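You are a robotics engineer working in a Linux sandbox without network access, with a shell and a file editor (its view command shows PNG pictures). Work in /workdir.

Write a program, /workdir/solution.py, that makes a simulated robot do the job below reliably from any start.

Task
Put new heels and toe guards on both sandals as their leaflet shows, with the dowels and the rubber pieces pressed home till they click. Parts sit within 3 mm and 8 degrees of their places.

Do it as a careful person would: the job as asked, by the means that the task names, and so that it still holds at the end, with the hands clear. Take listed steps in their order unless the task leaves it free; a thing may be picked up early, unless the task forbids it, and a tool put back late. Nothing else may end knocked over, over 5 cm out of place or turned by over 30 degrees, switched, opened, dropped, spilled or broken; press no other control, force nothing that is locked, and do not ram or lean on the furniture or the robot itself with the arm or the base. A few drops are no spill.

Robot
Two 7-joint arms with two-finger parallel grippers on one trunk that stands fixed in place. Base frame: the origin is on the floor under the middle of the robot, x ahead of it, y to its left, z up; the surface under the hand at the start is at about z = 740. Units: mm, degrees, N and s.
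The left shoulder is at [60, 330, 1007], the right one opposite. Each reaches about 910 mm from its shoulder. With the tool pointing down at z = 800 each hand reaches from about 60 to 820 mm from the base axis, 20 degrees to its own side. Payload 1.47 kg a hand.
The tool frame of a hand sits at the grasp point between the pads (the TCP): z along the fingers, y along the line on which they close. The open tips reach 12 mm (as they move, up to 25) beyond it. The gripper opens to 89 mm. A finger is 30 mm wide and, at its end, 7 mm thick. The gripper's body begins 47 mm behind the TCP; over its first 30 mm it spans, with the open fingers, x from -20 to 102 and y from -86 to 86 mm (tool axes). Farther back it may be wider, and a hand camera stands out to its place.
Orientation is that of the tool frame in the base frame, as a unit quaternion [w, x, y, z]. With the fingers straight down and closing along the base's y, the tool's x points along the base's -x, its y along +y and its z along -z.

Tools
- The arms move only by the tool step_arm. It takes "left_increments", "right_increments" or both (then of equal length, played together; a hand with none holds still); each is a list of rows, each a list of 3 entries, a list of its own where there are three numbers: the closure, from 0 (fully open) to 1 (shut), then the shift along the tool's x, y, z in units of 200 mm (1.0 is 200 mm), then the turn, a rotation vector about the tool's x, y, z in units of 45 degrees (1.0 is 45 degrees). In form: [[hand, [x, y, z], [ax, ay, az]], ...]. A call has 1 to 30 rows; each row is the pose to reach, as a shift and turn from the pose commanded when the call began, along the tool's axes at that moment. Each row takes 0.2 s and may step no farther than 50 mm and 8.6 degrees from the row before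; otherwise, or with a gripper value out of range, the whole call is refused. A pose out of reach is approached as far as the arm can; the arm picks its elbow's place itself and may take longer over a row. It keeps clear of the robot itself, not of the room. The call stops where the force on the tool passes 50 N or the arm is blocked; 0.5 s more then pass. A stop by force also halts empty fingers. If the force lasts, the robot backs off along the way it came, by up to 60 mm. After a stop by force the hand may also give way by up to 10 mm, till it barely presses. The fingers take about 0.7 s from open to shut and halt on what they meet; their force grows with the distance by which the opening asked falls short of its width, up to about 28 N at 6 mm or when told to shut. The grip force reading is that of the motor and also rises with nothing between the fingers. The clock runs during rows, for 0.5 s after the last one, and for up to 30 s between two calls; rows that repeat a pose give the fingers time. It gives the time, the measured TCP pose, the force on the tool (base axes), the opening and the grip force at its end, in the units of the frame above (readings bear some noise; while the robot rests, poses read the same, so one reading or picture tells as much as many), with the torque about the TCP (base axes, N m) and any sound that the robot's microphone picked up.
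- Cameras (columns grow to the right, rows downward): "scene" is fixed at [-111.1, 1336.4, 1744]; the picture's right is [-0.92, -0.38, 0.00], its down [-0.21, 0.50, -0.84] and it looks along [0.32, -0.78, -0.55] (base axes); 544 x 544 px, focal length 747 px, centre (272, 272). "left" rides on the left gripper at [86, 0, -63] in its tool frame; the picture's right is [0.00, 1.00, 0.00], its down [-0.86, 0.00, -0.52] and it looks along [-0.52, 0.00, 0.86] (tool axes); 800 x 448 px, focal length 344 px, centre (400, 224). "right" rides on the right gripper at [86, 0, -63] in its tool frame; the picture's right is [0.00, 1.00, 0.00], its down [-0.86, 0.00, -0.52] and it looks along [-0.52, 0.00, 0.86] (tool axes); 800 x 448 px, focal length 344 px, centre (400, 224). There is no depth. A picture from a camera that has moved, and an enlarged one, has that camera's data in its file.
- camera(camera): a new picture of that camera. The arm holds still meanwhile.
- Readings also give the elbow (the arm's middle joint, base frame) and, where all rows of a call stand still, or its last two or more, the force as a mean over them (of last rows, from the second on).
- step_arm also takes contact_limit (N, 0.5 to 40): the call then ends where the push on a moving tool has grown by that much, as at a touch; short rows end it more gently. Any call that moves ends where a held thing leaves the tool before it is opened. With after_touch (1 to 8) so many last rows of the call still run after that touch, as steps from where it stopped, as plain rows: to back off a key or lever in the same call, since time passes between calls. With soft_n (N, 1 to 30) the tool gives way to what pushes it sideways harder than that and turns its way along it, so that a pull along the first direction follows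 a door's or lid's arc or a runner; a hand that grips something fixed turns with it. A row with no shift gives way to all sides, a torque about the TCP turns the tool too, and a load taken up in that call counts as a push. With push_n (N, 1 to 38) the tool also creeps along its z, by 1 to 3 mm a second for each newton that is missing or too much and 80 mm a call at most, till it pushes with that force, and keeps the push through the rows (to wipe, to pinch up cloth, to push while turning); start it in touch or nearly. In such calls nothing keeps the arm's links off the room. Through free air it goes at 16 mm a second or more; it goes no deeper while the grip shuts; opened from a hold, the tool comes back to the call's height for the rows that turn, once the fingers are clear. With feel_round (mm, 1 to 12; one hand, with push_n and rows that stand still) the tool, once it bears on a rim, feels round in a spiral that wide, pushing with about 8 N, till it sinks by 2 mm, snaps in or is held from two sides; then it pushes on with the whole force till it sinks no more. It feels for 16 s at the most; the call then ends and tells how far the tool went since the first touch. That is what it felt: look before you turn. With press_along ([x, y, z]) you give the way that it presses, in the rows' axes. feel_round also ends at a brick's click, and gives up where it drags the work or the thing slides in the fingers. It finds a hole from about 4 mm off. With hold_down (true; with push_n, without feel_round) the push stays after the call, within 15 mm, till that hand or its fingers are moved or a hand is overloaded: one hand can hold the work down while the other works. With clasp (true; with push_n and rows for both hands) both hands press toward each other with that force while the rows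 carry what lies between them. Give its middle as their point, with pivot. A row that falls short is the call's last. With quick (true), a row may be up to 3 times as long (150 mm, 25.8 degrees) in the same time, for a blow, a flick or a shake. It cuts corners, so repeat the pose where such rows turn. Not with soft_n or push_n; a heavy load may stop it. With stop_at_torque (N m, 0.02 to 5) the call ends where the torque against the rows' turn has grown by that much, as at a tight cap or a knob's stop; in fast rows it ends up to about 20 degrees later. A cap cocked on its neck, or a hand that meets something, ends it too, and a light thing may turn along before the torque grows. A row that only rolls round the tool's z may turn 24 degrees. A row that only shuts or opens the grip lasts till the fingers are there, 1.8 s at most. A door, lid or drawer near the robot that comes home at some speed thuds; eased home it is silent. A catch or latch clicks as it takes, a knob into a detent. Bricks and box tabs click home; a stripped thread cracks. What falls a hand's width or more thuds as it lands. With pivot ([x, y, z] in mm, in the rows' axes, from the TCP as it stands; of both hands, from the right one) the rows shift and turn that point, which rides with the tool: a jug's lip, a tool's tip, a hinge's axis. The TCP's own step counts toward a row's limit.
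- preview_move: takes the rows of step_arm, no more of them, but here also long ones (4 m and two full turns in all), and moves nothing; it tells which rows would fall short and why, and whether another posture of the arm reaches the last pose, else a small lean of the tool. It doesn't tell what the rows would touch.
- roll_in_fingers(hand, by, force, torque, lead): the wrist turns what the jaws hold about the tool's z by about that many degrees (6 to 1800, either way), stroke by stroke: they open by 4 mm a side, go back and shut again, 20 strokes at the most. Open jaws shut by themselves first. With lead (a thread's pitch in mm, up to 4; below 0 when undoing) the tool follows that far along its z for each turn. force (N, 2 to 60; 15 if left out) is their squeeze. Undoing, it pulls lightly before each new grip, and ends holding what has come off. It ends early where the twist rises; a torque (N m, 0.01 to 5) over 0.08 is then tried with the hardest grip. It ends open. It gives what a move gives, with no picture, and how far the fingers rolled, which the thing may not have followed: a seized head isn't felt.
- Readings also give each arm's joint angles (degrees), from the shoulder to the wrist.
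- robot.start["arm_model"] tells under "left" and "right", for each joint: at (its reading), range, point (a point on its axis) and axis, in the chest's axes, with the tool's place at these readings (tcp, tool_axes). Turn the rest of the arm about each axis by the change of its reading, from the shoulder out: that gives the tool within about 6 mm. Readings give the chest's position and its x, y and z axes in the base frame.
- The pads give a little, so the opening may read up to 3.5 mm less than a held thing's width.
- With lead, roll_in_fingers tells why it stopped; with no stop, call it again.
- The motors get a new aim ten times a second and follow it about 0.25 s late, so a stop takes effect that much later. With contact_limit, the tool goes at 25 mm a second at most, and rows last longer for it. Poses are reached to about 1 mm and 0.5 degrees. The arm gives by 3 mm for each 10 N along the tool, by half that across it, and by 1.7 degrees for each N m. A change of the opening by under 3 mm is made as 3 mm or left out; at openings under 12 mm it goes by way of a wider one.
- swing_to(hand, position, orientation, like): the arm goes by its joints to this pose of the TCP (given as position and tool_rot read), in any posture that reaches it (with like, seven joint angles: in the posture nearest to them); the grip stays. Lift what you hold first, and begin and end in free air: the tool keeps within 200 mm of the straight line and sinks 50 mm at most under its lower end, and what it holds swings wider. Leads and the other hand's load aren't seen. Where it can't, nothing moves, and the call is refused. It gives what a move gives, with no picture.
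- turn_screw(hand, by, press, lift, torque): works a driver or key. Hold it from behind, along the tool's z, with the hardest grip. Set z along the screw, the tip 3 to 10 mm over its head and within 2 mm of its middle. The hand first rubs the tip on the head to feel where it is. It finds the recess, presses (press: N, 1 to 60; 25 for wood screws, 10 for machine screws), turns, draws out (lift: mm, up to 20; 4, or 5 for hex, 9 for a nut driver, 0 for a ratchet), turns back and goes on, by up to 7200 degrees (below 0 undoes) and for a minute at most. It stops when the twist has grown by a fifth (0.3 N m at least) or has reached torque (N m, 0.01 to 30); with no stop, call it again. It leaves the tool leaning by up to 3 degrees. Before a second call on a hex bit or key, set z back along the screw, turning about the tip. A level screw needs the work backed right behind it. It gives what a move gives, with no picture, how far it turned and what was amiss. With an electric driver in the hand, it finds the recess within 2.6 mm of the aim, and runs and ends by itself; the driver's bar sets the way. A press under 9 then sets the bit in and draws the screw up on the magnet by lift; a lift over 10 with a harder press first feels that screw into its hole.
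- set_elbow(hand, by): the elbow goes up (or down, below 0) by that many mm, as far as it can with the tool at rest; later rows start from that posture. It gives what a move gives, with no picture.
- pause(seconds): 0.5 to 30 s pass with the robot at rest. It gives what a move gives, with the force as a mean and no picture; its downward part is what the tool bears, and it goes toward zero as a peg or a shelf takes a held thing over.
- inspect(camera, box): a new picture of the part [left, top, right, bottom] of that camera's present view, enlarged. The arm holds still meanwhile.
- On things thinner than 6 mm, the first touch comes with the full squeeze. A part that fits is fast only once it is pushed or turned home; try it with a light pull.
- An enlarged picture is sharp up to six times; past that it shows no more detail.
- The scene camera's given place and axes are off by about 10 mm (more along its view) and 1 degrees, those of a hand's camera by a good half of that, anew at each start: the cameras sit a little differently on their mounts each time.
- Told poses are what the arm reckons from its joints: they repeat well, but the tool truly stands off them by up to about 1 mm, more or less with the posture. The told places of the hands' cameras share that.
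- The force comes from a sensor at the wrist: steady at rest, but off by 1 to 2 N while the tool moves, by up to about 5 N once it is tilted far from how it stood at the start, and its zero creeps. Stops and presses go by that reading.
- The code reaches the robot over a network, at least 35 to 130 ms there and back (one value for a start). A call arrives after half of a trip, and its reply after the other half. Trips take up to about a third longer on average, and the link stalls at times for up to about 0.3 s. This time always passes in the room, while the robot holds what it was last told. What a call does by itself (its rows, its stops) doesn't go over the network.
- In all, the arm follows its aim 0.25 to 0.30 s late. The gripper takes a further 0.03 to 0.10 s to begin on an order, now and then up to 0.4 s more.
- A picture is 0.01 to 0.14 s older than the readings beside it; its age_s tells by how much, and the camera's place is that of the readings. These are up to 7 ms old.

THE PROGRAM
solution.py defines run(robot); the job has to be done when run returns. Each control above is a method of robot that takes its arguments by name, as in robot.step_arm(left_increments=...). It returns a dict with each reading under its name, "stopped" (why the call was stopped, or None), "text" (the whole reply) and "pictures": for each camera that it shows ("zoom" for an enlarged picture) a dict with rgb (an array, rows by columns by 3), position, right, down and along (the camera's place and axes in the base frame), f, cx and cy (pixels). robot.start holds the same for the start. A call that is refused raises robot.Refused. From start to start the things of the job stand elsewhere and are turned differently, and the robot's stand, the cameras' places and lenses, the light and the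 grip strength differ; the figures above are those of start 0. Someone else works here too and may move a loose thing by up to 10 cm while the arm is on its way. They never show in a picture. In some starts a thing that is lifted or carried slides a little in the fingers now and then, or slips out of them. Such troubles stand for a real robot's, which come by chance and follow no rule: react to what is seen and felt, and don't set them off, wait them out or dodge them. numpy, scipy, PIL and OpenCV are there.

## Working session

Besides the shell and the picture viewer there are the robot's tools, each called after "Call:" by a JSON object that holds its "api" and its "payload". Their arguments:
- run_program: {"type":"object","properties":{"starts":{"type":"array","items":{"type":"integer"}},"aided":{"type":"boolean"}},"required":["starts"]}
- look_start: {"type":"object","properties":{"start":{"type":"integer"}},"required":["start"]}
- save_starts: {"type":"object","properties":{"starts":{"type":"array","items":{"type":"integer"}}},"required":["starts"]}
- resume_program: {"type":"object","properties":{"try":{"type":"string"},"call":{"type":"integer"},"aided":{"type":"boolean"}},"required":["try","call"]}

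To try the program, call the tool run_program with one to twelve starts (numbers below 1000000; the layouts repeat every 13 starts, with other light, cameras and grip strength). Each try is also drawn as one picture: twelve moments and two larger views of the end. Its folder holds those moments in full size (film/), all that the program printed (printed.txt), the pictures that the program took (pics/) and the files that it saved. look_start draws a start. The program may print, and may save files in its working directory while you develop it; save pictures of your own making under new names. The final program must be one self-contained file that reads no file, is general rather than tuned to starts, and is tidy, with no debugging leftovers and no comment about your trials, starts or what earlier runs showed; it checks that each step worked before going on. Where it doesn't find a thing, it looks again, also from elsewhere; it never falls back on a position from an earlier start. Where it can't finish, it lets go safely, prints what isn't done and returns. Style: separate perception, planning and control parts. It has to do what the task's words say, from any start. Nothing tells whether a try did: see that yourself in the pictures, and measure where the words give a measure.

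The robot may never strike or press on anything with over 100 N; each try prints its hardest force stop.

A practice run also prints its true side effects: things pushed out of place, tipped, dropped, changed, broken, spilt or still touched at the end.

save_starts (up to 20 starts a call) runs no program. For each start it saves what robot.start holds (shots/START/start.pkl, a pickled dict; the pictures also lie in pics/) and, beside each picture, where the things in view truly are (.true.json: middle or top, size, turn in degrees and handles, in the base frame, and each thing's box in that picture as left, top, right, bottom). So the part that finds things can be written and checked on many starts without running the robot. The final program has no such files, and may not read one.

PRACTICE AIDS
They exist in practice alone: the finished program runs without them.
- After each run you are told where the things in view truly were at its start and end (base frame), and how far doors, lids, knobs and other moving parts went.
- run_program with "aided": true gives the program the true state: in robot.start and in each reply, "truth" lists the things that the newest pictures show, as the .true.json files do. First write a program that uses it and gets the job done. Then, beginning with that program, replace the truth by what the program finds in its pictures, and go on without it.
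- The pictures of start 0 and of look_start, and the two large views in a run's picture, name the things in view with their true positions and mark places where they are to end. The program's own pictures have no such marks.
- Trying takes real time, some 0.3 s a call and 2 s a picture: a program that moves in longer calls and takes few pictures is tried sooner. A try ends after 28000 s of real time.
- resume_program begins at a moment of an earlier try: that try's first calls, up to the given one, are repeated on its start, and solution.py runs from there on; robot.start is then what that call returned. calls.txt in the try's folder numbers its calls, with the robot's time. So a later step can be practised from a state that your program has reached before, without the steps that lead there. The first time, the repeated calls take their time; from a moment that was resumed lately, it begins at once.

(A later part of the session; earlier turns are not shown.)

```bash
cd /workdir && cat src/b_perception.py
```

```text
# =============================================================================
# Perception
# =============================================================================

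Fit = namedtuple("Fit", "pose support")
NO_FIT = Fit(np.eye(4), 0.0)


class View:
    """A picture of a hand's camera, tied to the pose of the tool."""

    def __init__(self, picture, tcp, opening, mount):
        self.rgb = np.float32(picture["rgb"])
        self.focal = float(picture["f"])
        self.centre = np.array([picture["cx"], picture["cy"]], float) - 0.5
        axes = np.array([picture["right"], picture["down"], picture["along"]], float).T
        self.tool = shift(*tcp)
        self.tool[:3, :3] = Rotation.from_matrix(axes @ MOUNT[:3, :3].T).as_matrix()
        self.opening = opening
        self.camera = self.tool @ mount
        self.screens = []
        self.known_edges = None
        self._field = None

    @property
    def eye(self):
        return self.camera[:3, 3]

    def project(self, points):
        rays = (np.asarray(points, float) - self.eye) @ self.camera[:3, :3]
        return self.centre + self.focal * rays[..., :2] / np.maximum(rays[..., 2:], 1.0)

    def pixel_size(self, point):
        return float(np.dot(point - self.eye, self.camera[:3, 2])) / self.focal

    def seeming_gap(self, point, other):
        """How many mm apart the two points seem to lie, at the distance of the other."""
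        return np.linalg.norm(self.project(point) - self.project(other)) * self.pixel_size(other)

    def shows(self, points, margin=3.0):
        """Which points lie in the picture and are hidden neither by the fingers nor by the screens."""
        pixels = self.project(points)
        shown = np.all((pixels > margin) & (pixels < np.array(self.rgb.shape[1::-1]) - 1 - margin), axis=-1)
        to_tool = inverse(self.tool)
        eye = carry(to_tool, self.eye)
        rays = carry(to_tool, points) - eye
        rays[np.abs(rays) < 1e-6] = 1e-6
        for bounds in finger_boxes(self.opening + 1.0):
            cuts = (np.reshape(bounds, (3, 2)) - eye[:, None]) / rays[..., None]
            enter, leave = cuts.min(-1).max(-1), cuts.max(-1).min(-1)
            shown &= ~((enter < leave) & (enter < 0.99))
        for solid in self.screens:
            shown[shown] = ~solid.hides(self.eye, points[shown])
        return shown

    def behind(self, screens):
        """The same view, with the knowledge that these solids may stand in the way."""
        view = copy(self)
        view.screens = list(screens)
        return view

    def knowing(self, parts):
        """The same view, with the knowledge that the edges of these things are not those of another."""
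        edges = [carry(part.pose, part.kind.shape.edges(carry(inverse(part.pose), self.eye))[0]) for part in parts]
        view = copy(self)
        view.known_edges = KDTree(self.project(np.vstack(edges))) if edges else None
        return view

    def unexplained(self, points):
        """Which of the points do not seem to lie on the edge of a known thing."""
        if self.known_edges is None:
            return np.ones(len(points), bool)
        return self.known_edges.query(self.project(points))[0] * self.pixel_size(points.mean(0)) > 1.7

    def colours(self, points):
        return sample(self.rgb, self.project(points))

    @property
    def field(self):
        if self._field is None:
            self._field = cv2.GaussianBlur(edge_field(self.rgb), (0, 0), 1.5)
        return self._field


def sample(image, pixels):
    """The image at pixel places of any array shape."""
    pixels = np.float32(pixels)
    flat = pixels.reshape(-1, 2)
    rows = np.resize(flat, (len(flat) // 1024 + 1, 1024, 2))
    values = cv2.remap(image, rows, None, cv2.INTER_LINEAR, borderMode=cv2.BORDER_REPLICATE)
    return values.reshape(-1, *image.shape[2:])[:len(flat)].reshape(*pixels.shape[:-1], *image.shape[2:])


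def edge_field(rgb):
    """Sharp edges as unit vectors of twice their angle, whatever their contrast; soft shadows drop out."""
    levels = cv2.GaussianBlur(np.log(rgb + 16.0), (0, 0), 0.9)
    slopes = [cv2.Sobel(levels, cv2.CV_32F, dx, 1 - dx, scale=0.125) for dx in (1, 0)]
    gx, gy = [slope - 0.8 * cv2.GaussianBlur(slope, (0, 0), 3.0) for slope in slopes]
    power = (gx * gx + gy * gy).sum(2)
    peak = cv2.dilate(power, np.ones((5, 5), np.uint8))
    field = np.dstack([(gx * gx - gy * gy).sum(2), (2 * gx * gy).sum(2)])
    return field / (peak + 0.012 ** 2)[..., None]


def plane_field(view, plane):
    """The edge field of the picture as it falls on a grid of points in space."""
    pixels = view.project(plane)
    step = np.median(np.linalg.norm(np.diff(pixels, axis=0), axis=-1))
    smooth = cv2.GaussianBlur(view.rgb, (0, 0), 0.4 * step) if step > 1.3 else view.rgb
    return edge_field(sample(smooth, pixels)) * view.shows(plane)[..., None]


def scan_plane(view, shape, z, area, yaws, cell=1.0):
    """How well the shape's upper face, level at height z, matches at each place of the area and each yaw.

    The area is (x0, x1, y0, y1). Returns the scores [yaw, y, x] with the x and y of the grid.
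    """
    points = np.vstack([p for p, _, normal in shape.lines if normal[2] > 0])[:, :2]
    directions = np.vstack([d for _, d, normal in shape.lines if normal[2] > 0])
    border = int(np.linalg.norm(points, axis=1).max() / cell) + 3
    xs = np.arange(area[0] - border * cell, area[1] + border * cell, cell)
    ys = np.arange(area[2] - border * cell, area[3] + border * cell, cell)
    field = cv2.GaussianBlur(plane_field(view, grid(xs, ys, z)), (0, 0), 1.0)
    size = [fft.next_fast_len(n) for n in field.shape[:2]]
    spectrum = fft.fft2(np.complex64(field[..., 0] + 1j * field[..., 1]), size)
    scores = []
    for yaw in yaws:
        spin = np.exp(1j * np.radians(yaw))
        spots = (points[:, 0] + 1j * points[:, 1]) * spin / cell
        kernel = np.zeros(size, np.complex64)
        np.add.at(kernel, (np.rint(spots.imag).astype(int), np.rint(spots.real).astype(int)),
                  -((directions[:, 0] + 1j * directions[:, 1]) * spin) ** 2 / len(points))
        match = fft.ifft2(spectrum * np.conj(fft.fft2(kernel))).real
        scores.append(match[border:len(ys) - border, border:len(xs) - border])
    return np.array(scores), xs[border:-border], ys[border:-border]


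def best_matches(scores, xs, ys, yaws, count, apart):
    """The highest peaks of a scan as (x, y, yaw, score)."""
    best = scores.max(0)
    window = 2 * int(apart / (xs[1] - xs[0])) + 1
    rows, columns = np.nonzero((best == ndimage.maximum_filter(best, window)) & (best > 0.05))
    order = np.argsort(-best[rows, columns])[:count]
    return [(xs[j], ys[i], yaws[scores[:, i, j].argmax()], best[i, j]) for i, j in zip(rows[order], columns[order])]


def match_poses(view, shape, poses):
    """How well the shape's edges match at each of many poses, all of which show it from much the same side."""
    poses = np.array(poses)
    points, directions = shape.edges(carry(inverse(poses[len(poses) // 2]), view.eye))
    turns = poses[:, :3, :3].transpose(0, 2, 1)
    world = points @ turns + poses[:, None, :3, 3]
    pixels = view.project(world)
    dx, dy = np.moveaxis(view.project(world + 0.1 * directions @ turns) - pixels, -1, 0)
    field = sample(view.field, pixels)
    agreement = (field[..., 0] * (dy * dy - dx * dx) - field[..., 1] * 2 * dx * dy) / (dx * dx + dy * dy + 1e-12)
    return (agreement * view.shows(world)).mean(1)


def edge_offsets(view, pixels, normals, reach, spread):
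    """For each pixel, how far along its normal the likeliest edge lies, and how sure that is."""
    steps = np.arange(-np.ceil(reach) - 2, np.ceil(reach) + 2.1, 0.5)
    tangents = normals[:, ::-1] * (1, -1)
    line = pixels[:, None] + steps[:, None] * normals[:, None]
    profile = sum(sample(view.rgb, line + side * tangents[:, None]) for side in (-1.5, -0.5, 0.5, 1.5)) / 4
    slope = 2 * ndimage.gaussian_filter1d(profile, 1.6, axis=1, order=1)
    contrast = np.linalg.norm(slope, axis=2)
    strength = contrast / (ndimage.uniform_filter1d(profile.mean(2), 7, axis=1) + 25.0)
    middle = contrast[:, 1:-1]
    peaks = (middle >= contrast[:, :-2]) & (middle > contrast[:, 2:])
    bend = np.minimum(contrast[:, :-2] - 2 * middle + contrast[:, 2:], -1e-6)
    places = steps[1:-1] + 0.25 * np.clip((contrast[:, :-2] - contrast[:, 2:]) / bend, -1, 1)
    strength = strength[:, 1:-1]
    sureness = peaks * strength ** 2 / (strength ** 2 + 0.02 ** 2) * np.exp(-0.5 * (places / spread) ** 2)
    rows, choice = np.arange(len(pixels)), (sureness * strength ** 0.3).argmax(1)
    return places[rows, choice], sureness[rows, choice]


def visible_edges(view, shape, pose):
    """The shape's edge points that show in the view (own axes), their pixels and their normals there."""
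    points, directions = shape.edges(carry(inverse(pose), view.eye))
    world = carry(pose, points)
    shown = view.shows(world)
    pixels = view.project(world[shown])
    tangents = view.project(carry(pose, points[shown] + 0.1 * directions[shown])) - pixels
    normals = tangents[:, ::-1] * (1, -1) / (np.linalg.norm(tangents, axis=1, keepdims=True) + 1e-9)
    return points[shown], pixels, normals, shown.mean()


def fit_shape(views, shape, pose, freedom, reach=3.0, axes=None):
    """Moves the shape onto the edges of one view or of several.

    freedom tells how far it is likely to be off along and about each of the axes, which are its own if none
    are given. The support is the share of its edges that the pictures bear out.
    """
    def moved(by):
        return axes @ offset(by) @ within

    views = views if isinstance(views, list) else [views]
    axes = pose if axes is None else axes
    within = inverse(axes) @ pose
    freedom = np.asarray(freedom, float)
    free = np.nonzero(freedom)[0]
    change = np.zeros(6)
    for progress in (0.0, 0.2, 0.4, 0.6, 0.8, 1.0, 1.0, 1.0):
        normal, pull, supports = np.diag(freedom[free] ** -2.0), -change[free] / freedom[free] ** 2, []
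        for view in views:
            size = view.pixel_size(carry(pose, shape.middle))
            points, pixels, normals, share = visible_edges(view, shape, moved(change))
            if size <= 0 or share < 0.3:
                continue
            finest = max(0.25 / size, 0.8)
            spread = finest ** progress * max(reach / size, finest) ** (1 - progress)
            places, sureness = edge_offsets(view, pixels, normals, 2 * spread, spread)
            supports.append(sureness.mean() * min(1.0, share / 0.6))
            nudged = [view.project(carry(moved(change + 0.01 * np.eye(6)[k]), points)) for k in free]
            slopes = np.stack([((other - pixels) * normals).sum(1) / 0.01 for other in nudged], 1)
            weights = sureness / (1.5 * spread) ** 2
            normal += slopes.T @ (weights[:, None] * slopes)
            pull += slopes.T @ (weights * places)
        if not supports:
            return Fit(pose, 0.0)
        change[free] += np.linalg.solve(normal, pull)
    return Fit(moved(change), float(np.mean(supports)))


def edge_weight(views, kind, pose):
    """Of two fits with like support, the one that accounts for more edges is the better.

    A rubber piece that turns its underside to the camera has to show its holes.
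    """
    facing = [view for view in views if angle_between(pose[:3, 2], place_of(pose) - view.eye) < 60.0]
    holes = [fit_shape(view, BLIND_HOLES[kind.name], pose, (0.7, 0.7, 0, 0, 0, 0), reach=1.0)
             for view in facing if kind in RUBBER_KINDS]
    blank = holes and all(fit.support < 0.7 for fit in holes)
    return (0.85 if blank else 1.0) * sum(len(visible_edges(view, kind.shape, pose)[0]) for view in views) ** 0.4


def find_stand(view, table_z):
    """The stand's pose from the two heel seats, which lie side by side; None if they do not show."""
    z = table_z + SEAT_HEIGHT
    yaws = np.arange(-40, 41, 4.0)
    scores, xs, ys = scan_plane(view, SEAT, z, (150, 750, -400, 400), yaws, cell=1.25)
    for k, yaw in enumerate(yaws):
        loose = ndimage.maximum_filter(scores[k], 5)
        across = np.array([np.cos(np.radians(yaw)), -np.sin(np.radians(yaw))]) * SANDAL_Y[0] / 1.25
        scores[k] = np.minimum(*[ndimage.shift(loose, side * across, order=1) for side in (1, -1)])
    for x, y, yaw, _ in best_matches(scores, xs, ys, yaws, 3, 20.0):
        fit = fit_shape(view, HOLES, shift(x, y, z) @ turn(z=yaw), (4, 4, 6, 0, 0, 3), reach=3.0)
        if fit.support > 0.5:
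            return fit.pose
    return None


def find_holes(view, stand, leeway):
    """The pixels of those heel holes that show clearly, by their numbers."""
    yaws = [yaw_of(stand)]
    sight = place_of(stand) - view.eye
    matches = []
    for scale in np.arange(0.86, 1.15, 0.02):
        x, y, z = view.eye + scale * sight
        scan = scan_plane(view, HOLES, z, (x - leeway, x + leeway, y - leeway, y + leeway), yaws)
        matches += [(score, x, y, z) for x, y, _, score in best_matches(*scan, yaws, 1, leeway)]
    if not matches:
        return {}
    row = fit_shape(view, HOLES, placed_at(stand, max(matches)[1:]), (3, 3, 6, 2, 0, 2), reach=2.5).pose
    found = {}
    for number, place in enumerate(HOLE_PLACES):
        hole = fit_shape(view, HOLE, row @ shift(*place), (1, 1, 0, 0, 0, 0), reach=0.8)
        if hole.support > 0.65 and view.shows(carry(hole.pose, HOLE.corners)).all():
            found[number] = view.project(place_of(hole.pose))
    return found if len(found) >= 3 else {}


def calibrate(sightings, stand):
    """The camera's true mount and the stand's pose that best explain the holes seen from many sides.

    Returns them with the remaining misfit in mm.
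    """
    def unpack(values):
        return MOUNT @ offset(values[:6]), stand @ shift(*values[6:9]) @ turn(z=values[9])

    def misfits(values):
        mount, pose = unpack(values)
        errors = []
        for view, holes in sightings:
            view.camera = view.tool @ mount
            for number, pixel in holes.items():
                point = carry(pose, HOLE_PLACES[number])
                errors.extend((view.project(point) - pixel) * view.pixel_size(point))
        return np.r_[errors, 0.25 * values / (8, 8, 12, 0.8, 0.8, 0.8, 15, 15, 15, 5)]

    result = least_squares(misfits, np.zeros(10), loss="soft_l1", f_scale=0.3)
    return (*unpack(result.x), float(np.sqrt(np.mean(misfits(result.x)[:-10] ** 2))))


def find_leaflet(views, stand):
    """The middle of the foot of the leaflet, which leans behind the stand."""
    poses = [stand @ shift(x, y, -SEAT_HEIGHT) @ turn(z=yaw)
             for x in range(210, 312, 4) for y in range(-120, 121, 4) for yaw in (-4, -2, 0, 2, 4)]
    return poses[int(np.argmax(sum(match_poses(view, LEAFLET, poses) for view in views)))]


def is_blue(colours):
    return colours[..., 2] > 1.15 * colours[..., 0] + 10


def find_tape(view, stand):
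    """The y, on the stand's axes, of the blue tape beyond which someone else works; None if there is none."""
    ys = np.arange(150.0, 400.0, 2.0)
    points = carry(stand, grid(np.arange(-150.0, 200.0, 10.0), ys, -SEAT_HEIGHT))
    blue = (is_blue(view.colours(points)) & view.shows(points)).mean(1) > 0.5
    return float(np.median(ys[blue])) if blue.any() else None


def tint_of(view, kind, pose):
    """The colour of a part against what lies round it."""
    corners = kind.shape.corners
    rim, directions = along_line(corners[corners[:, 2] == kind.height], 3.0)
    spokes, outward = rim - rim.mean(0), np.cross(directions, (0, 0, 1))
    outward *= np.sign((outward * spokes).sum(1, keepdims=True))
    inside = carry(pose, rim.mean(0) + 0.8 * spokes)
    around = at_height(carry(pose, rim + 18.0 * outward)[:, :2], carry(pose, corners)[:, 2].min())
    inside, around = view.colours(inside[view.shows(inside)]), view.colours(around[view.shows(around)])
    around = around[~is_blue(around)]
    if min(len(inside), len(around)) < 5:
        return np.full(3, np.inf)
    red, green, blue = np.log((np.median(inside, 0) + 8) / (np.median(around, 0) + 8))
    return np.array([red - green, green - blue, (red + green + blue) / 3])


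def has_colour(view, kind, pose):
    tint = tint_of(view, kind, pose)
    odds = {other.name: np.linalg.norm((tint - other.tint) / (0.1, 0.12, 0.45)) for other in FLAT_KINDS + (kind,)}
    return odds[kind.name] < 3.5 and odds[kind.name] == min(odds.values())


def best_fit(view, shape, poses, freedom, reach):
    return max((fit_shape(view, shape, pose, freedom, reach) for pose in poses), key=lambda fit: fit.support)


def refit_loose(view, kind, pose):
    """The fit of a part that lies on the table near the pose; shadows along its rim may mislead a single try."""
    starts = [shift(x, y) @ pose for x, y in ((0, 0), (2, 0), (-2, 0), (0, 2), (0, -2))]
    return best_fit(view, kind.shape, starts, (3, 3, 0, 0, 0, 5), reach=2.0)


def fit_either_way(view, kind, pose):
    """The fit of a part on the table near the pose; it lies upside down if that explains the edges better."""
    upright = refit_loose(view, kind, pose)
    flipped = refit_loose(view, kind, turned_over(kind, upright.pose))
    weights = [fit.support * edge_weight([view], kind, fit.pose) for fit in (upright, flipped)]
    return flipped if weights[1] > 1.03 * weights[0] else upright


def find_loose(view, kind, table_z, area, screens):
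    """Fits of the parts of this kind that lie right side up in the area, the best first."""
    yaws = np.arange(0.0, 180.0, 2.5) if kind is RACK else np.arange(0.0, 360.0, 7.5)
    scan = scan_plane(view, kind.shape, table_z + kind.height, area, yaws, cell=1.25)
    view = view.behind(screens)
    fits = []
    for x, y, yaw, _ in best_matches(*scan, yaws, 8, 12.0):
        fit = fit_shape(view, kind.shape, shift(x, y, table_z) @ turn(z=yaw), (3, 3, 0, 0, 0, 5), reach=2.5)
        if fit.support > 0.45 and has_colour(view, kind, fit.pose):
            fits.append(refit_loose(view, kind, fit.pose))
    fits = sorted((fit for fit in fits if fit.support > 0.7), key=lambda fit: -fit.support)
    return [fit for k, fit in enumerate(fits) if all(gap(fit.pose, other.pose) > 25 for other in fits[:k])]


def fit_standing_dowel(view, pose, hidden, leeway):
    """The fit of a dowel whose foot is hidden in a hole at the pose and whose top may lean by so many mm."""
    shape, lean = dowel_shape(hidden), np.degrees(leeway / DOWEL_LENGTH)
    poses = [pose @ turn(x, y) for x, y in product(np.linspace(-lean, lean, 9), repeat=2)]
    start = poses[int(match_poses(view, shape, poses).argmax())]
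    return fit_shape(view, shape, start, (0.5, 0.5, 0.5, 2, 2, 0), reach=1.0)


def find_dowels(view, rack):
    """For each slot of the rack, the fit of a dowel that stands in it."""
    return [fit_standing_dowel(view, slot, RACK.height - RACK_FLOOR, 3.0) for slot in slots_of(rack)]


def fit_held(view, kind, held):
    """The pose, in the tool's axes, of the part in the fingers; it may have slid, or even turned, between the pads."""
    def best_slide(angle, spread):
        turned = pads @ turn(y=angle) @ inverse(pads) @ held
        slides = np.array(list(product(np.arange(-spread, spread + 0.1, 1.5), np.arange(-9.0, 10.6, 1.5))))
        poses = [hand @ shift(x, 0, z) @ turned for x, z in slides]
        return poses[int(np.argmax(match_poses(view, kind.shape, poses) - np.abs(slides) @ (0.003, 0.006)))]

    width = np.ptp(carry(held, kind.shape.corners)[:, 1])
    squash = min(view.opening / width, 1.0) if kind in RUBBER_KINDS else 1.0
    hand = view.tool @ np.diag([1.0, squash, 1.0, 1.0])
    if kind is DOWEL:  # the pads hide its sides
        view = copy(view)
        view.opening -= 2.5
    pads = shift(z=finger_reach(view.opening) - 5.0)
    spin = 0 if kind is DOWEL else 3
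    options = [(0.0, fit_shape(view, kind.shape, hand @ held, (1.5, 1.5, 0.5, 1, 1, spin), reach=2.5)),
               (0.06, fit_shape(view, kind.shape, best_slide(0.0, 21.0), (1.5, 1.5, 1.5, 1, 1, spin), reach=1.5))]
    if max(fit.support for _, fit in options) < 0.8:
        options += [(0.08 + 0.005 * abs(angle),
                     fit_shape(view, kind.shape, best_slide(angle, 12.0), (2, 2, 2, 3, 3, spin), reach=1.5))
                    for angle in range(-28, 29, 4) if angle]
    note("INHAND", [round(fit.support, 2) for _, fit in options])
    fit = max(options, key=lambda option: option[1].support - option[0])[1]
    return Fit(inverse(hand) @ fit.pose, fit.support)


def fit_hole(view, site):
    """The pose of a dowel in the heel hole that lies near the site."""
    mouth = shift(z=-DOWEL.site[1])
    fit = fit_shape(view, HOLE, site @ mouth, (2, 2, 0, 0, 0, 0), reach=2.0)
    return Fit(fit.pose @ inverse(mouth), fit.support)


def fit_pins(view, site):
    poses = [site @ shift(x, y) for x, y in product(np.arange(-5.0, 5.1), repeat=2)]
    start = poses[int(match_poses(view, PINS, poses).argmax())]
    return fit_shape(view, PINS, start, (2, 2, 0, 0, 0, 1.5), reach=1.0)


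def fit_on_site(view, kind, site):
    """The fit of a part that should sit at the site, but may stand proud of it."""
    if kind is DOWEL:
        return fit_standing_dowel(view, site, kind.entry, 5.0)
    poses = [site @ shift(x, y, z) @ turn(z=yaw) for z in np.arange(0.0, kind.entry + 0.1, 2.0)
             for x, y, yaw in product((-1.5, 0, 1.5), (-1.5, 0, 1.5), (-4, 0, 4))]
    starts = [site, poses[int(match_poses(view, kind.shape, poses).argmax())]]
    return best_fit(view, kind.shape, starts, (2, 2, 1.5, 2, 2, 4), reach=2.0)


def top_of(dowel):
    return carry(dowel, (0, 0, DOWEL_LENGTH))


# ----- a part that has fallen may lie any way up

CELL, TILE, SPAN = 2.5, 8, 17  # mm to a cell; cells from its middle to the rim of a tile and of an outline


@lru_cache(maxsize=None)
def outline_bank(shape):
    """The shape's edges as they show from all sides: how it is turned in the camera's axes, and the patterns."""
    if shape is DOWEL.shape:
        sides = [turn(x=angle) for angle in (10, 20, 30, 42, 55, 70, 90)]
    else:
        rings = [(angle, int(round(18 * np.sin(np.radians(angle)))) or 1) for angle in range(0, 181, 18)]
        sides = [turn(x=angle) @ turn(z=k * 360 / count) for angle, count in rings for k in range(count)]
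    turns, rows, columns, values = [], [], [], []
    for side in sides:
        pose = shift(z=250.0) @ side @ shift(*-shape.middle)
        points, directions = [part[::2] for part in shape.edges(place_of(inverse(pose)))]
        rays = carry(pose, [points, points + 0.1 * directions])
        here, there = 250.0 * (rays[..., 0] + 1j * rays[..., 1]) / rays[..., 2]
        for angle in np.arange(0.0, 360.0, 12.0):
            spin = np.exp(1j * np.radians(angle))
            spots = here * spin / CELL + SPAN * (1 + 1j)
            pattern = -np.exp(2j * np.angle((there - here) * spin)) / (len(points) + 12)
            cells = np.int32(np.rint(spots.imag) * (2 * SPAN + 1) + np.rint(spots.real))
            columns += [cells, cells + (2 * SPAN + 1) ** 2]
            values += [pattern.real, pattern.imag]
            rows.append(np.full(2 * len(cells), len(turns)))
            turns.append(turn(z=angle) @ side)
    entries = np.float32(np.concatenate(values)), (np.concatenate(rows), np.concatenate(columns))
    return np.array(turns), sparse.csr_matrix(entries, (len(turns), 2 * (2 * SPAN + 1) ** 2))


def likeness(view, kind, table_points):
    """A picture of how far each pixel may belong to a part of this kind, in light or shade."""
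    shown = table_points[view.shows(table_points)]
    table = np.median(view.colours(shown) if len(shown) > 20 else view.rgb.reshape(-1, 3), 0)
    red, green, blue = np.moveaxis(np.log((cv2.GaussianBlur(view.rgb, (0, 0), 1.0) + 8) / (table + 8)), -1, 0)
    light = (red + green + blue) / 3 - kind.tint[2]
    warmth = np.clip(-0.1 * light, 0.0, 0.1)
    odds = (((red - green - kind.tint[0] - warmth) / 0.14) ** 2 + ((green - blue - kind.tint[1] - warmth) / 0.17) ** 2
            + (light / np.where(light > 0, 0.6, 1.5)) ** 2)
    return np.float32(1.0 / (1.0 + (odds / 1.8) ** 3))


def repose(kind, ups):
    """How likely a part comes to rest with these of its directions up: the lower its middle, the likelier."""
    corners = kind.shape.corners - kind.shape.middle
    return 1.0 - 0.007 * (-(ups @ corners.T).min(-1) - corners.max(0).min())


def scan_tile(view, kind, colour, middle, count):
    """The best matches, as (score, pose), of a part that lies in any way near the middle of a tile."""
    frame = shift(*middle) @ turn(*swing(view.camera[:3, 2], middle - view.eye)) @ placed_at(view.camera, (0, 0, 0))
    ticks = np.arange(-2 * (TILE + SPAN), 2 * (TILE + SPAN) + 1) * CELL / 2
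    plane = carry(frame, grid(ticks, ticks, 0.0))
    view = view.behind([])
    like = sample(colour, view.project(plane)) * view.shows(plane)
    core = cv2.GaussianBlur(like, (0, 0), 2.0 if kind is DOWEL else 4.0)[2 * SPAN:-2 * SPAN:2, 2 * SPAN:-2 * SPAN:2]
    rows, columns = np.nonzero(core > 0.45)
    if not len(rows):
        return []
    field = plane_field(view, plane) * cv2.dilate(like, np.ones((5, 5), np.uint8))[..., None]
    field = np.float32(cv2.GaussianBlur(field, (0, 0), 1.3)[::2, ::2])
    patches = np.lib.stride_tricks.sliding_window_view(field, (2 * SPAN + 1,) * 2, (0, 1))[rows, columns]
    turns, patterns = outline_bank(kind.shape)
    scores = patterns @ np.ascontiguousarray(patches.reshape(len(rows), -1).T)
    spots, best = scores.argmax(1), scores.max(1) * repose(kind, (frame @ turns)[:, 2, :3])
    matches = []
    for _ in range(count):
        k = best.argmax()
        x, y = CELL * (columns[spots[k]] - TILE), CELL * (rows[spots[k]] - TILE)
        matches.append((best[k], frame @ shift(x, y) @ turns[k] @ shift(*-kind.shape.middle)))
        best[np.einsum("nij,ij->n", turns, turns[k]) > 2 + 2 * np.cos(np.radians(25.0))] = -1.0
    return matches


def credit(view, kind, colour, pose):
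    """How well the picture bears a part out: by its edges, also those that run the rarest way, and by its colour."""
    points, pixels, normals, share = visible_edges(view, kind.shape, pose)
    if share < 0.3:
        return 0.0
    own = view.unexplained(carry(pose, points))
    points, pixels, normals, share = points[own], pixels[own], normals[own], share * own.mean()
    if share < 0.2:
        return 0.0
    sureness = edge_offsets(view, pixels, normals, 2.0, 1.0)[1]
    weakest = linalg.eigvalsh(normals.T @ (sureness[:, None] * normals), normals.T @ normals + 0.5 * np.eye(2))[0]
    inside = carry(pose, np.vstack([kind.shape.middle + part * (points - kind.shape.middle) for part in (0.7, 0.85)]))
    hue = sample(colour, view.project(inside)).mean()
    return float(np.sqrt(max(sureness.mean() * weakest * hue, 0.0))) * min(1.0, share / 0.7)


def fit_freely(views, kind, pose, leeway, tilt=10.0):
    """The fit of a part that may be off in every way."""
    axes = shift(*carry(pose, kind.shape.middle))
    return fit_shape(views, kind.shape, pose, (leeway, leeway, leeway, tilt, tilt, 10), min(leeway, 3.0), axes)


def fit_level(views, kind, pose):
    """The fit of a part that rests on a level top, on one of its faces or on its side."""
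    axis, middle = pose[:3, 2], carry(pose, kind.shape.middle)
    on_side = abs(axis[2]) < 0.7
    level = leaned(pose, middle, axis * ((1, 1, 0) if on_side else (0, 0, 1)))
    axes = shift(*middle) @ turn(z=azimuth(axis))
    return fit_shape(views, kind.shape, level, (3, 3, 3, 10 if on_side else 0, 0, 10), 2.5, axes)


def spot_fallen(view, kind, tiles, table_points):
    """Fits of what may be a part of this kind on the tiles, however it lies; the best first."""
    colour = likeness(view, kind, table_points)
    tiles = tiles[view.shows(tiles + (0, 0, 12.0), -20.0)]
    matches = [match for tile in tiles for match in scan_tile(view, kind, colour, tile, 2)]
    matches.sort(key=lambda match: -match[0])
    poses = [fit_freely(view, kind, pose, 5.0).pose for _, pose in matches[:60]]
    return sorted((Fit(pose, credit(view, kind, colour, pose) * repose(kind, pose[2, :3])) for pose in poses),
                  key=lambda fit: -fit.support)


def fit_fallen(views, kind, middle, table_points):
    """The fit of a part that lies in any way near the middle, from close views from two sides."""
    def judged(pose, favour=1.0):
        support = np.mean([credit(view, kind, colour, pose) for view, colour in zip(views, colours)])
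        return favour * support * edge_weight(views, kind, pose), Fit(pose, support)

    colours = [likeness(view, kind, table_points) for view in views]
    found = [(0.0, Fit(shift(*middle), 0.0))]
    for view, colour in zip(views, colours):
        ray = (middle - view.eye) / np.linalg.norm(middle - view.eye)
        for _, pose in scan_tile(view, kind, colour, middle, 10):
            pose = fit_freely(view, kind, pose, 3.0).pose
            poses = [shift(*depth * ray) @ pose for depth in np.arange(-30.0, 30.1, 2.0)]
            scores = sum(match_poses(other, kind.shape, poses) for other in views if other is not view)
            found.append(judged(fit_freely(views, kind, poses[int(np.argmax(scores))], 4.0).pose))
    for _, fit in sorted(found, key=lambda item: -item[0])[:5]:
        for pose in (fit.pose, turned_over(kind, fit.pose)):
            found += [judged(fit_freely(views, kind, pose, 2.0).pose), judged(fit_level(views, kind, pose).pose, 1.06)]
    return max(found, key=lambda item: item[0])[1]
```

```bash
cd /workdir && sed -n 1,330p src/c_planning.py
```

```text
# =============================================================================
# Planning
# =============================================================================

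TRAVEL_HEIGHT = 200.0
CARRYING_HEIGHT = 150.0
SWING_HEIGHT = 280.0
MEETING = (400.0, 0.0, 255.0)  # where, and how high over the table, one hand gives a part to the other
STANDBY_Y = 230.0
PARTING = 60.0
STEEPEST = 37.0  # how far a hand may lean when it takes or leaves a part
ROUGH = 6.0  # a plan that costs more is only good for laying a part elsewhere

Grasp = namedtuple("Grasp", "held width cost")
Plan = namedtuple("Plan", "arm held width opening target cost")
Handover = namedtuple("Handover", "giving taking plan")
Drag = namedtuple("Drag", "arm tool thing way force cost")


def tool_pose(position, yaw, pitch=0.0):
    """Fingers down; at yaw 0 the camera is on the robot's side. Pitch leans the hand toward its camera."""
    return shift(*position) @ turn(z=yaw) @ DOWN @ turn(y=-pitch)


def looking_down(position, yaw):
    """The tool's pose with its camera at the position, looking straight down."""
    return tool_pose(position, yaw, -CAMERA_TILT) @ shift(*-place_of(MOUNT))


def yaw_and_lean(tool):
    """The tool's orientation as a turn about the vertical and then a lean, which turns along with it."""
    lean = swing([0, 0, -1], tool[:3, 2])
    yaw = yaw_of(inverse(turn(*lean)) @ tool @ DOWN)
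    return yaw, carry(turn(z=-yaw), lean)


def heading(tool):
    return yaw_and_lean(tool)[0]


def lean_of(tool):
    return 180.0 - tilt_of(tool)


def poses_agree(a, b, distance, angle):
    difference = inverse(a) @ b
    return np.linalg.norm(place_of(difference)) < distance and np.linalg.norm(rotation_vector(difference)) < angle


def raised_to(pose, z):
    return placed_at(pose, (*pose[:2, 3], max(z, pose[2, 3])))


class Reach:
    """Which poses of the tool an arm can take, from the lengths of its links."""

    def __init__(self, model, chest):
        points, tool_z = np.array(model["point"], float), np.array(model["tool_axes"], float)[2]
        hand = model["tcp"] - points[4]
        self.shoulder = points[0] + chest
        self.length = np.linalg.norm(points[3] - points[1]) + np.linalg.norm(points[4] - points[3])
        self.hand_length = np.dot(hand, tool_z)
        self.wrist_offset = np.linalg.norm(np.cross(hand, tool_z))

    def bearing(self, tool):
        return azimuth(place_of(tool) - self.shoulder)

    def roll(self, tool):
        """How far the wrist is rolled, from 0 to 360; it cannot pass through 0."""
        return (heading(tool) - self.bearing(tool)) % 360.0

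    def turning(self, start, goal):
        return abs(self.roll(goal) - self.roll(start))

    def span(self, tool):
        """The distance from the shoulder to the wrist."""
        x, y, z = carry(inverse(tool), self.shoulder)
        return np.hypot(np.hypot(x, y) - self.wrist_offset, z + self.hand_length)

    def slack(self, tool):
        """By how many mm the arm could still stretch."""
        return self.length - self.span(tool)

    def drawn_in(self, tool, by):
        """The pose so much nearer to the shoulder, at the same height."""
        return shift(*-by * turn(z=self.bearing(tool))[:3, 0]) @ tool

    def crossing(self, tool):
        """A cost for reaching far over to the other arm's side."""
        return 0.02 * max(-np.sign(self.shoulder[1]) * tool[1, 3] - 100.0, 0.0)

    def strain(self, *tools):
        """A cost for poses near the arm's limits; infinite beyond them."""
        slack = min(self.slack(tool) for tool in tools)
        roll = min(180.0 - abs(self.roll(tool) - 180.0) for tool in tools)
        span = min(self.span(tool) for tool in tools)
        if slack < 6.0 or roll < 18.0 or span < 175.0:
            return np.inf
        return 0.08 * max(30.0 - slack, 0.0) + 0.05 * max(35.0 - roll, 0.0) + 0.02 * max(215.0 - span, 0.0)


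class Bench:
    """What is known of the things on the table."""

    def __init__(self, stand):
        self.stand = stand
        self.leaflet = None
        self.tape = None
        self.loose = []
        self.fitted = []
        self.snags = []  # poses of the tool at which taking a part has failed
        self.rack_moved = False

    @property
    def table_z(self):
        return self.stand[2, 3] - SEAT_HEIGHT

    @property
    def travel_z(self):
        return self.table_z + TRAVEL_HEIGHT

    def site(self, kind, y):
        return self.stand @ shift(kind.site[0], y, kind.site[1])

    def spare(self, kind):
        return [part for part in self.loose if part.kind is kind]

    def unfitted(self, kind):
        """How many things of this kind there must be that are not yet on the sandals."""
        return kind.number - sum(part.kind is kind for part in self.fitted)

    def misses(self, kind):
        return len(self.spare(kind)) < self.unfitted(kind)

    def is_ready(self, part):
        """Tells whether the part stands or lies the way it is to be put on."""
        return tilt_of(part.pose) < 2.0 and (part.kind is DOWEL or abs(part.pose[2, 3] - self.table_z) < 2.5)

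    def settled(self, kind, pose):
        """The part at the pose as it truly rests: level if it nearly is, and in touch with what is under it."""
        if kind is DOWEL:
            pose = turned_over(kind, pose) if tilt_of(pose) > 90.0 else pose
            pose = shift(*place_of(pose)) @ turn(z=azimuth(pose[:3, 2])) @ turn(y=tilt_of(pose))
        if not 3.0 < tilt_of(pose) < 177.0:
            pose = leaned(pose, carry(pose, kind.shape.middle), pose[:3, 2] * (0, 0, 1))
        points = Part(kind, pose).surface
        rests = [Solid(carry(self.stand, PLATE))] + [part.solid for part in self.loose]
        rises = np.hstack([self.table_z - points[:, 2]] + [solid.top_at(points) - points[:, 2] for solid in rests])
        rise = rises[rises < 4.5].max(initial=-np.inf)
        return Part(kind, shift(z=rise) @ pose if rise > -4.5 else pose)

    def has_room_for(self, part):
        """Tells whether a part can lie like that, or would be in the table, in a thing or across one of its kind."""
        surface = part.surface
        alike = [other for other in self.loose + self.fitted if other.kind is part.kind]
        return (surface[:, 2].min() > self.table_z - 3.0
                and all(solid.distance(part.middle[None]) > 0.0 for solid in self.solids())
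                and all(other.solid.distance(surface) > -3.0 for other in alike))

    def forget(self, *kinds):
        """Strikes the loose things of these kinds off the list."""
        self.loose = [part for part in self.loose if all(part.kind is not kind for kind in kinds)]

    def fixed_solids(self):
        bodies = [carry(self.stand, body) for body in [PLATE] + SANDALS]
        bodies += [] if self.leaflet is None else [carry(self.leaflet, LEAFLET_SOLID)]
        return [Solid(body) for body in bodies] + [part.solid for part in self.fitted]

    def solids(self, but=None):
        return self.fixed_solids() + [part.solid for part in self.loose if part is not but]

    def table_points(self, spacing):
        points = grid(np.arange(-200, 321, spacing), np.arange(-280, 401, spacing), -SEAT_HEIGHT)
        return carry(self.stand, points.reshape(-1, 3))

    def tiles(self):
        """Where the middle of a fallen part may be, give or take 20 mm: on the table or on top of a thing."""
        points = self.table_points(40.0)
        tops = np.max([solid.top_at(points) for solid in self.solids()], axis=0)
        high = (tops > self.table_z + 30.0) & (tops < self.table_z + 130.0)
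        return np.vstack([points, np.c_[points[high, :2], tops[high]]]) + (0.0, 0.0, 14.0)

    def clearance(self, tool, opening, solids):
        """How near the hand comes to anything; it comes straight down, so nothing is nearer on its way."""
        points = carry(tool, hand_points(round(opening)))
        return -1.0 if points[:, 2].min() < self.table_z else min(solid.distance(points) for solid in solids)

    def is_beyond_tape(self, point):
        return self.tape is not None and carry(inverse(self.stand), point)[1] > self.tape

    def trespass(self, tool, opening):
        """A cost for reaching low over the tape, where someone else's things stand."""
        if self.tape is None:
            return 0.0
        _, y, z = carry(inverse(self.stand) @ tool, hand_points(round(opening))).T
        depth = np.minimum(y - self.tape - 20.0, 15.0 - z).max()
        return np.inf if depth > 40.0 else 0.12 * max(depth, 0.0)


def finger_pose(point, yaw, pitch, width):
    """The tool's pose with the fingers' lower edge over the point and their lowest corner at its height."""
    aside = min(abs(pitch), 20.0) / 2
    rise = (FINGER_HALF_WIDTH - aside) * np.sin(np.radians(abs(pitch)))
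    return shift(z=rise) @ tool_pose(point, yaw, pitch) @ shift(-aside * np.sign(pitch), 0, -finger_reach(width))


def pinches(kind):
    """Where two fingers hold a flat part without turning it: (the middle between them, yaw, width, cost)."""
    outline = kind.shape.corners[:, :2]
    size = np.ptp(outline, axis=0)
    for yaw in (90, 270):
        yield (kind.shape.middle[0], 0.0), yaw, size[0], 0.0
    for yaw in () if kind is GUARD else (0, 180):
        yield (3.0, 0.0), yaw, size[1], 1.5
    for yaw in range(0, 360, 5):
        closing = turn(z=yaw)[:2, 1]
        first, second = outline[(outline @ closing).argmin()], outline[(outline @ closing).argmax()]
        skew = angle_between(np.r_[second - first, 0], np.r_[closing, 0])
        if skew < 13.0 and (kind is GUARD or 20 < yaw % 90 < 70) and abs(closing[1]) > 0.3:
            yield (first + second) / 2, yaw, np.dot(second - first, closing), ROUGH + 0.15 * skew


def grasps_of(kind):
    """The ways to take a part from its upper side, the best first; each has the part's pose in the tool's axes."""
    grasps = []
    if kind is DOWEL:
        for yaw, aside in product(range(0, 360, 15), (-4.0, 4.0)):
            tool = finger_pose((0, 0, kind.grip), yaw, 0.0, 10.0) @ shift(-aside)
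            grasps.append(Grasp(inverse(tool), 10.0, 0.5 * (aside > 0)))
    else:
        stances = [(pitch, 0.0) for pitch in range(-35, 36, 5)] + [(0, -7.0), (0, 7.0)]
        for (middle, yaw, width, cost), (pitch, aside) in product(pinches(kind), stances):
            tool = finger_pose((*middle, kind.grip), yaw, pitch, width) @ shift(aside)
            grasps.append(Grasp(inverse(tool), width, cost + 0.1 * abs(pitch) + 0.15 * abs(aside)))
    return sorted(grasps, key=lambda grasp: grasp.cost)


def clamps(kind):
    """Every way for two fingers to hold a part: (a pose between them with its y from one to the other, width, cost)."""
    if kind is DOWEL:
        across = [(shift(z=DOWEL_LENGTH / 2 + along) @ turn(z=yaw), 10.0, 0.1 * abs(15 - abs(along)))
                  for along, yaw in product((-15, 15, -8, 8, 0), range(0, 360, 15))]
        return across + [(shift(z=DOWEL_LENGTH / 2) @ turn(x=side), DOWEL_LENGTH, 2.0) for side in (90, -90)]
    by_rim = [(shift(*middle, kind.height / 2) @ turn(z=yaw), width, min(cost, 3.0))
              for middle, yaw, width, cost in pinches(kind)]
    return by_rim + [(shift(*kind.shape.middle) @ turn(x=side), kind.height, 0.0) for side in (90, -90)]


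def grasps_from_above(part):
    """The ways to take a part however it lies, the best first."""
    surface = carry(part.pose, skin(part.kind.shape.corners, 2.0))
    floor = surface[:, 2].min() + (0.7 if part.kind is DOWEL else 1.5)
    grasps = []
    for clamp, width, cost in clamps(part.kind):
        closing, middle = (part.pose @ clamp)[:3, 1], place_of(part.pose @ clamp)
        slant = 90.0 - angle_between(closing, (0, 0, 1))
        if abs(slant) >= STEEPEST:
            continue
        upright = shift(*middle) @ turn(z=azimuth(closing) - 90.0) @ turn(x=slant) @ DOWN
        across = (surface - middle) @ closing
        contacts = [surface[side * across > (side * across).max() - 0.04 * width] for side in (1, -1)]
        tips = np.vstack([box(*bounds) for play in (0, 9) for bounds in finger_boxes(width + play)])
        for pitch, aside in product(range(-35, 36, 7), (0.0, -7.0, 7.0, -14.0, 14.0)):
            tool = upright @ turn(y=-pitch) @ shift(aside, 0, -finger_reach(width))
            touched = [carry(inverse(tool), points) for points in contacts]
            nearest = max(points[np.abs(points[:, 0]) < 13.0, 2].min(initial=np.inf) for points in touched)
            bite = finger_reach(width) - nearest
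            deepest = min(7.0, (carry(tool, tips)[:, 2].min() - floor) / -tool[2, 2])
            for depth in np.arange(deepest, np.clip(4.3 - bite, deepest - 20.0, deepest), -2.0):
                awkward = 0.1 * abs(pitch) + 0.08 * abs(slant) + 0.15 * abs(aside)
                shallow = 0.4 * max(6.5 - bite - depth, 0.0) + 0.15 * (7.0 - depth)
                grasps.append(Grasp(inverse(tool @ shift(z=depth)) @ part.pose, width, cost + awkward + shallow))
    return sorted(grasps, key=lambda grasp: grasp.cost)


def way_in(tool):
    """The direction, as near to upward as can be, from which the fingers come without brushing the part."""
    up = np.array([0.0, 0.0, 1.0]) - tool[2, 1] * tool[:3, 1]
    return up / np.linalg.norm(up)


def way_out(bench, part, tool, width):
    """The shift that gets a part, just taken with the tool, out from under the sandals, so that it can be lifted."""
    solids, surface = bench.solids(), part.surface
    sandals = [Solid(carry(bench.stand, body)) for body in SANDALS]
    if part.middle[2] < bench.stand[2, 3] - 30.0 and min(solid.distance(surface) for solid in sandals) < 1.5:
        for way in at_height(np.vstack([circle(length, count=12) for length in range(4, 45, 4)]), 3.5):
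            if (min(solid.distance(surface + way) for solid in solids) > 1.5
                    and all(bench.clearance(shift(*share * way) @ tool, width, solids) > 0.6 for share in (0.5, 1.0))):
                return way
    return None


def crowding(clearance):
    return np.inf if clearance < 2.5 else 0.3 * max(9.0 - clearance, 0.0)


def pick_options(bench, arms, part, grasp, solids):
    """A plan, still without a target, for each arm that can take the part with this grasp."""
    tool = part.pose @ inverse(grasp.held)
    strains = [arm.reach.strain(tool, raised_to(tool, bench.travel_z))
               + 0.02 * max(arm.sign * (bench.stand[1, 3] - part.middle[1]) - 90.0, 0.0) for arm in arms]
    if min(strains) == np.inf or bench.clearance(tool, grasp.width, solids) < 0.6:
        return []
    options = [(np.inf, None)]
    for play in (16, 9):
        opening = min(grasp.width + play, FULL_OPENING)
        if bench.clearance(tool, opening, solids) >= 0.6:
            room = min(bench.clearance(shift(*height * way_in(tool)) @ tool, opening, solids) for height in (3.0, 30.0))
            options.append((crowding(room) + bench.trespass(tool, opening) + 0.2 * (16 - play), opening))
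    cost, opening = min(options, key=lambda option: option[0])
    cost += 3.0 * sum(poses_agree(tool, snag, 12.0, 25.0) for snag in bench.snags)
    return [Plan(arm, grasp.held, grasp.width, opening, None, grasp.cost + cost + strain)
            for arm, strain in zip(arms, strains) if cost + strain < np.inf]


def placing_cost(bench, plan, target, solids):
    tool = target @ inverse(plan.held)
    strain = plan.arm.reach.strain(tool, raised_to(tool, bench.travel_z))
    if strain == np.inf or bench.clearance(shift(z=6.0) @ tool, plan.width + 8, solids) < 2.5:
        return np.inf
    return strain


def plan_placing(bench, plan, kind, site, solids):
    """The plan with the pose at the site as its target; a dowel may be turned about its axis for it."""
    targets = [site]
    if kind is DOWEL:
        facing = heading(site @ inverse(plan.held)) - yaw_of(site)
```

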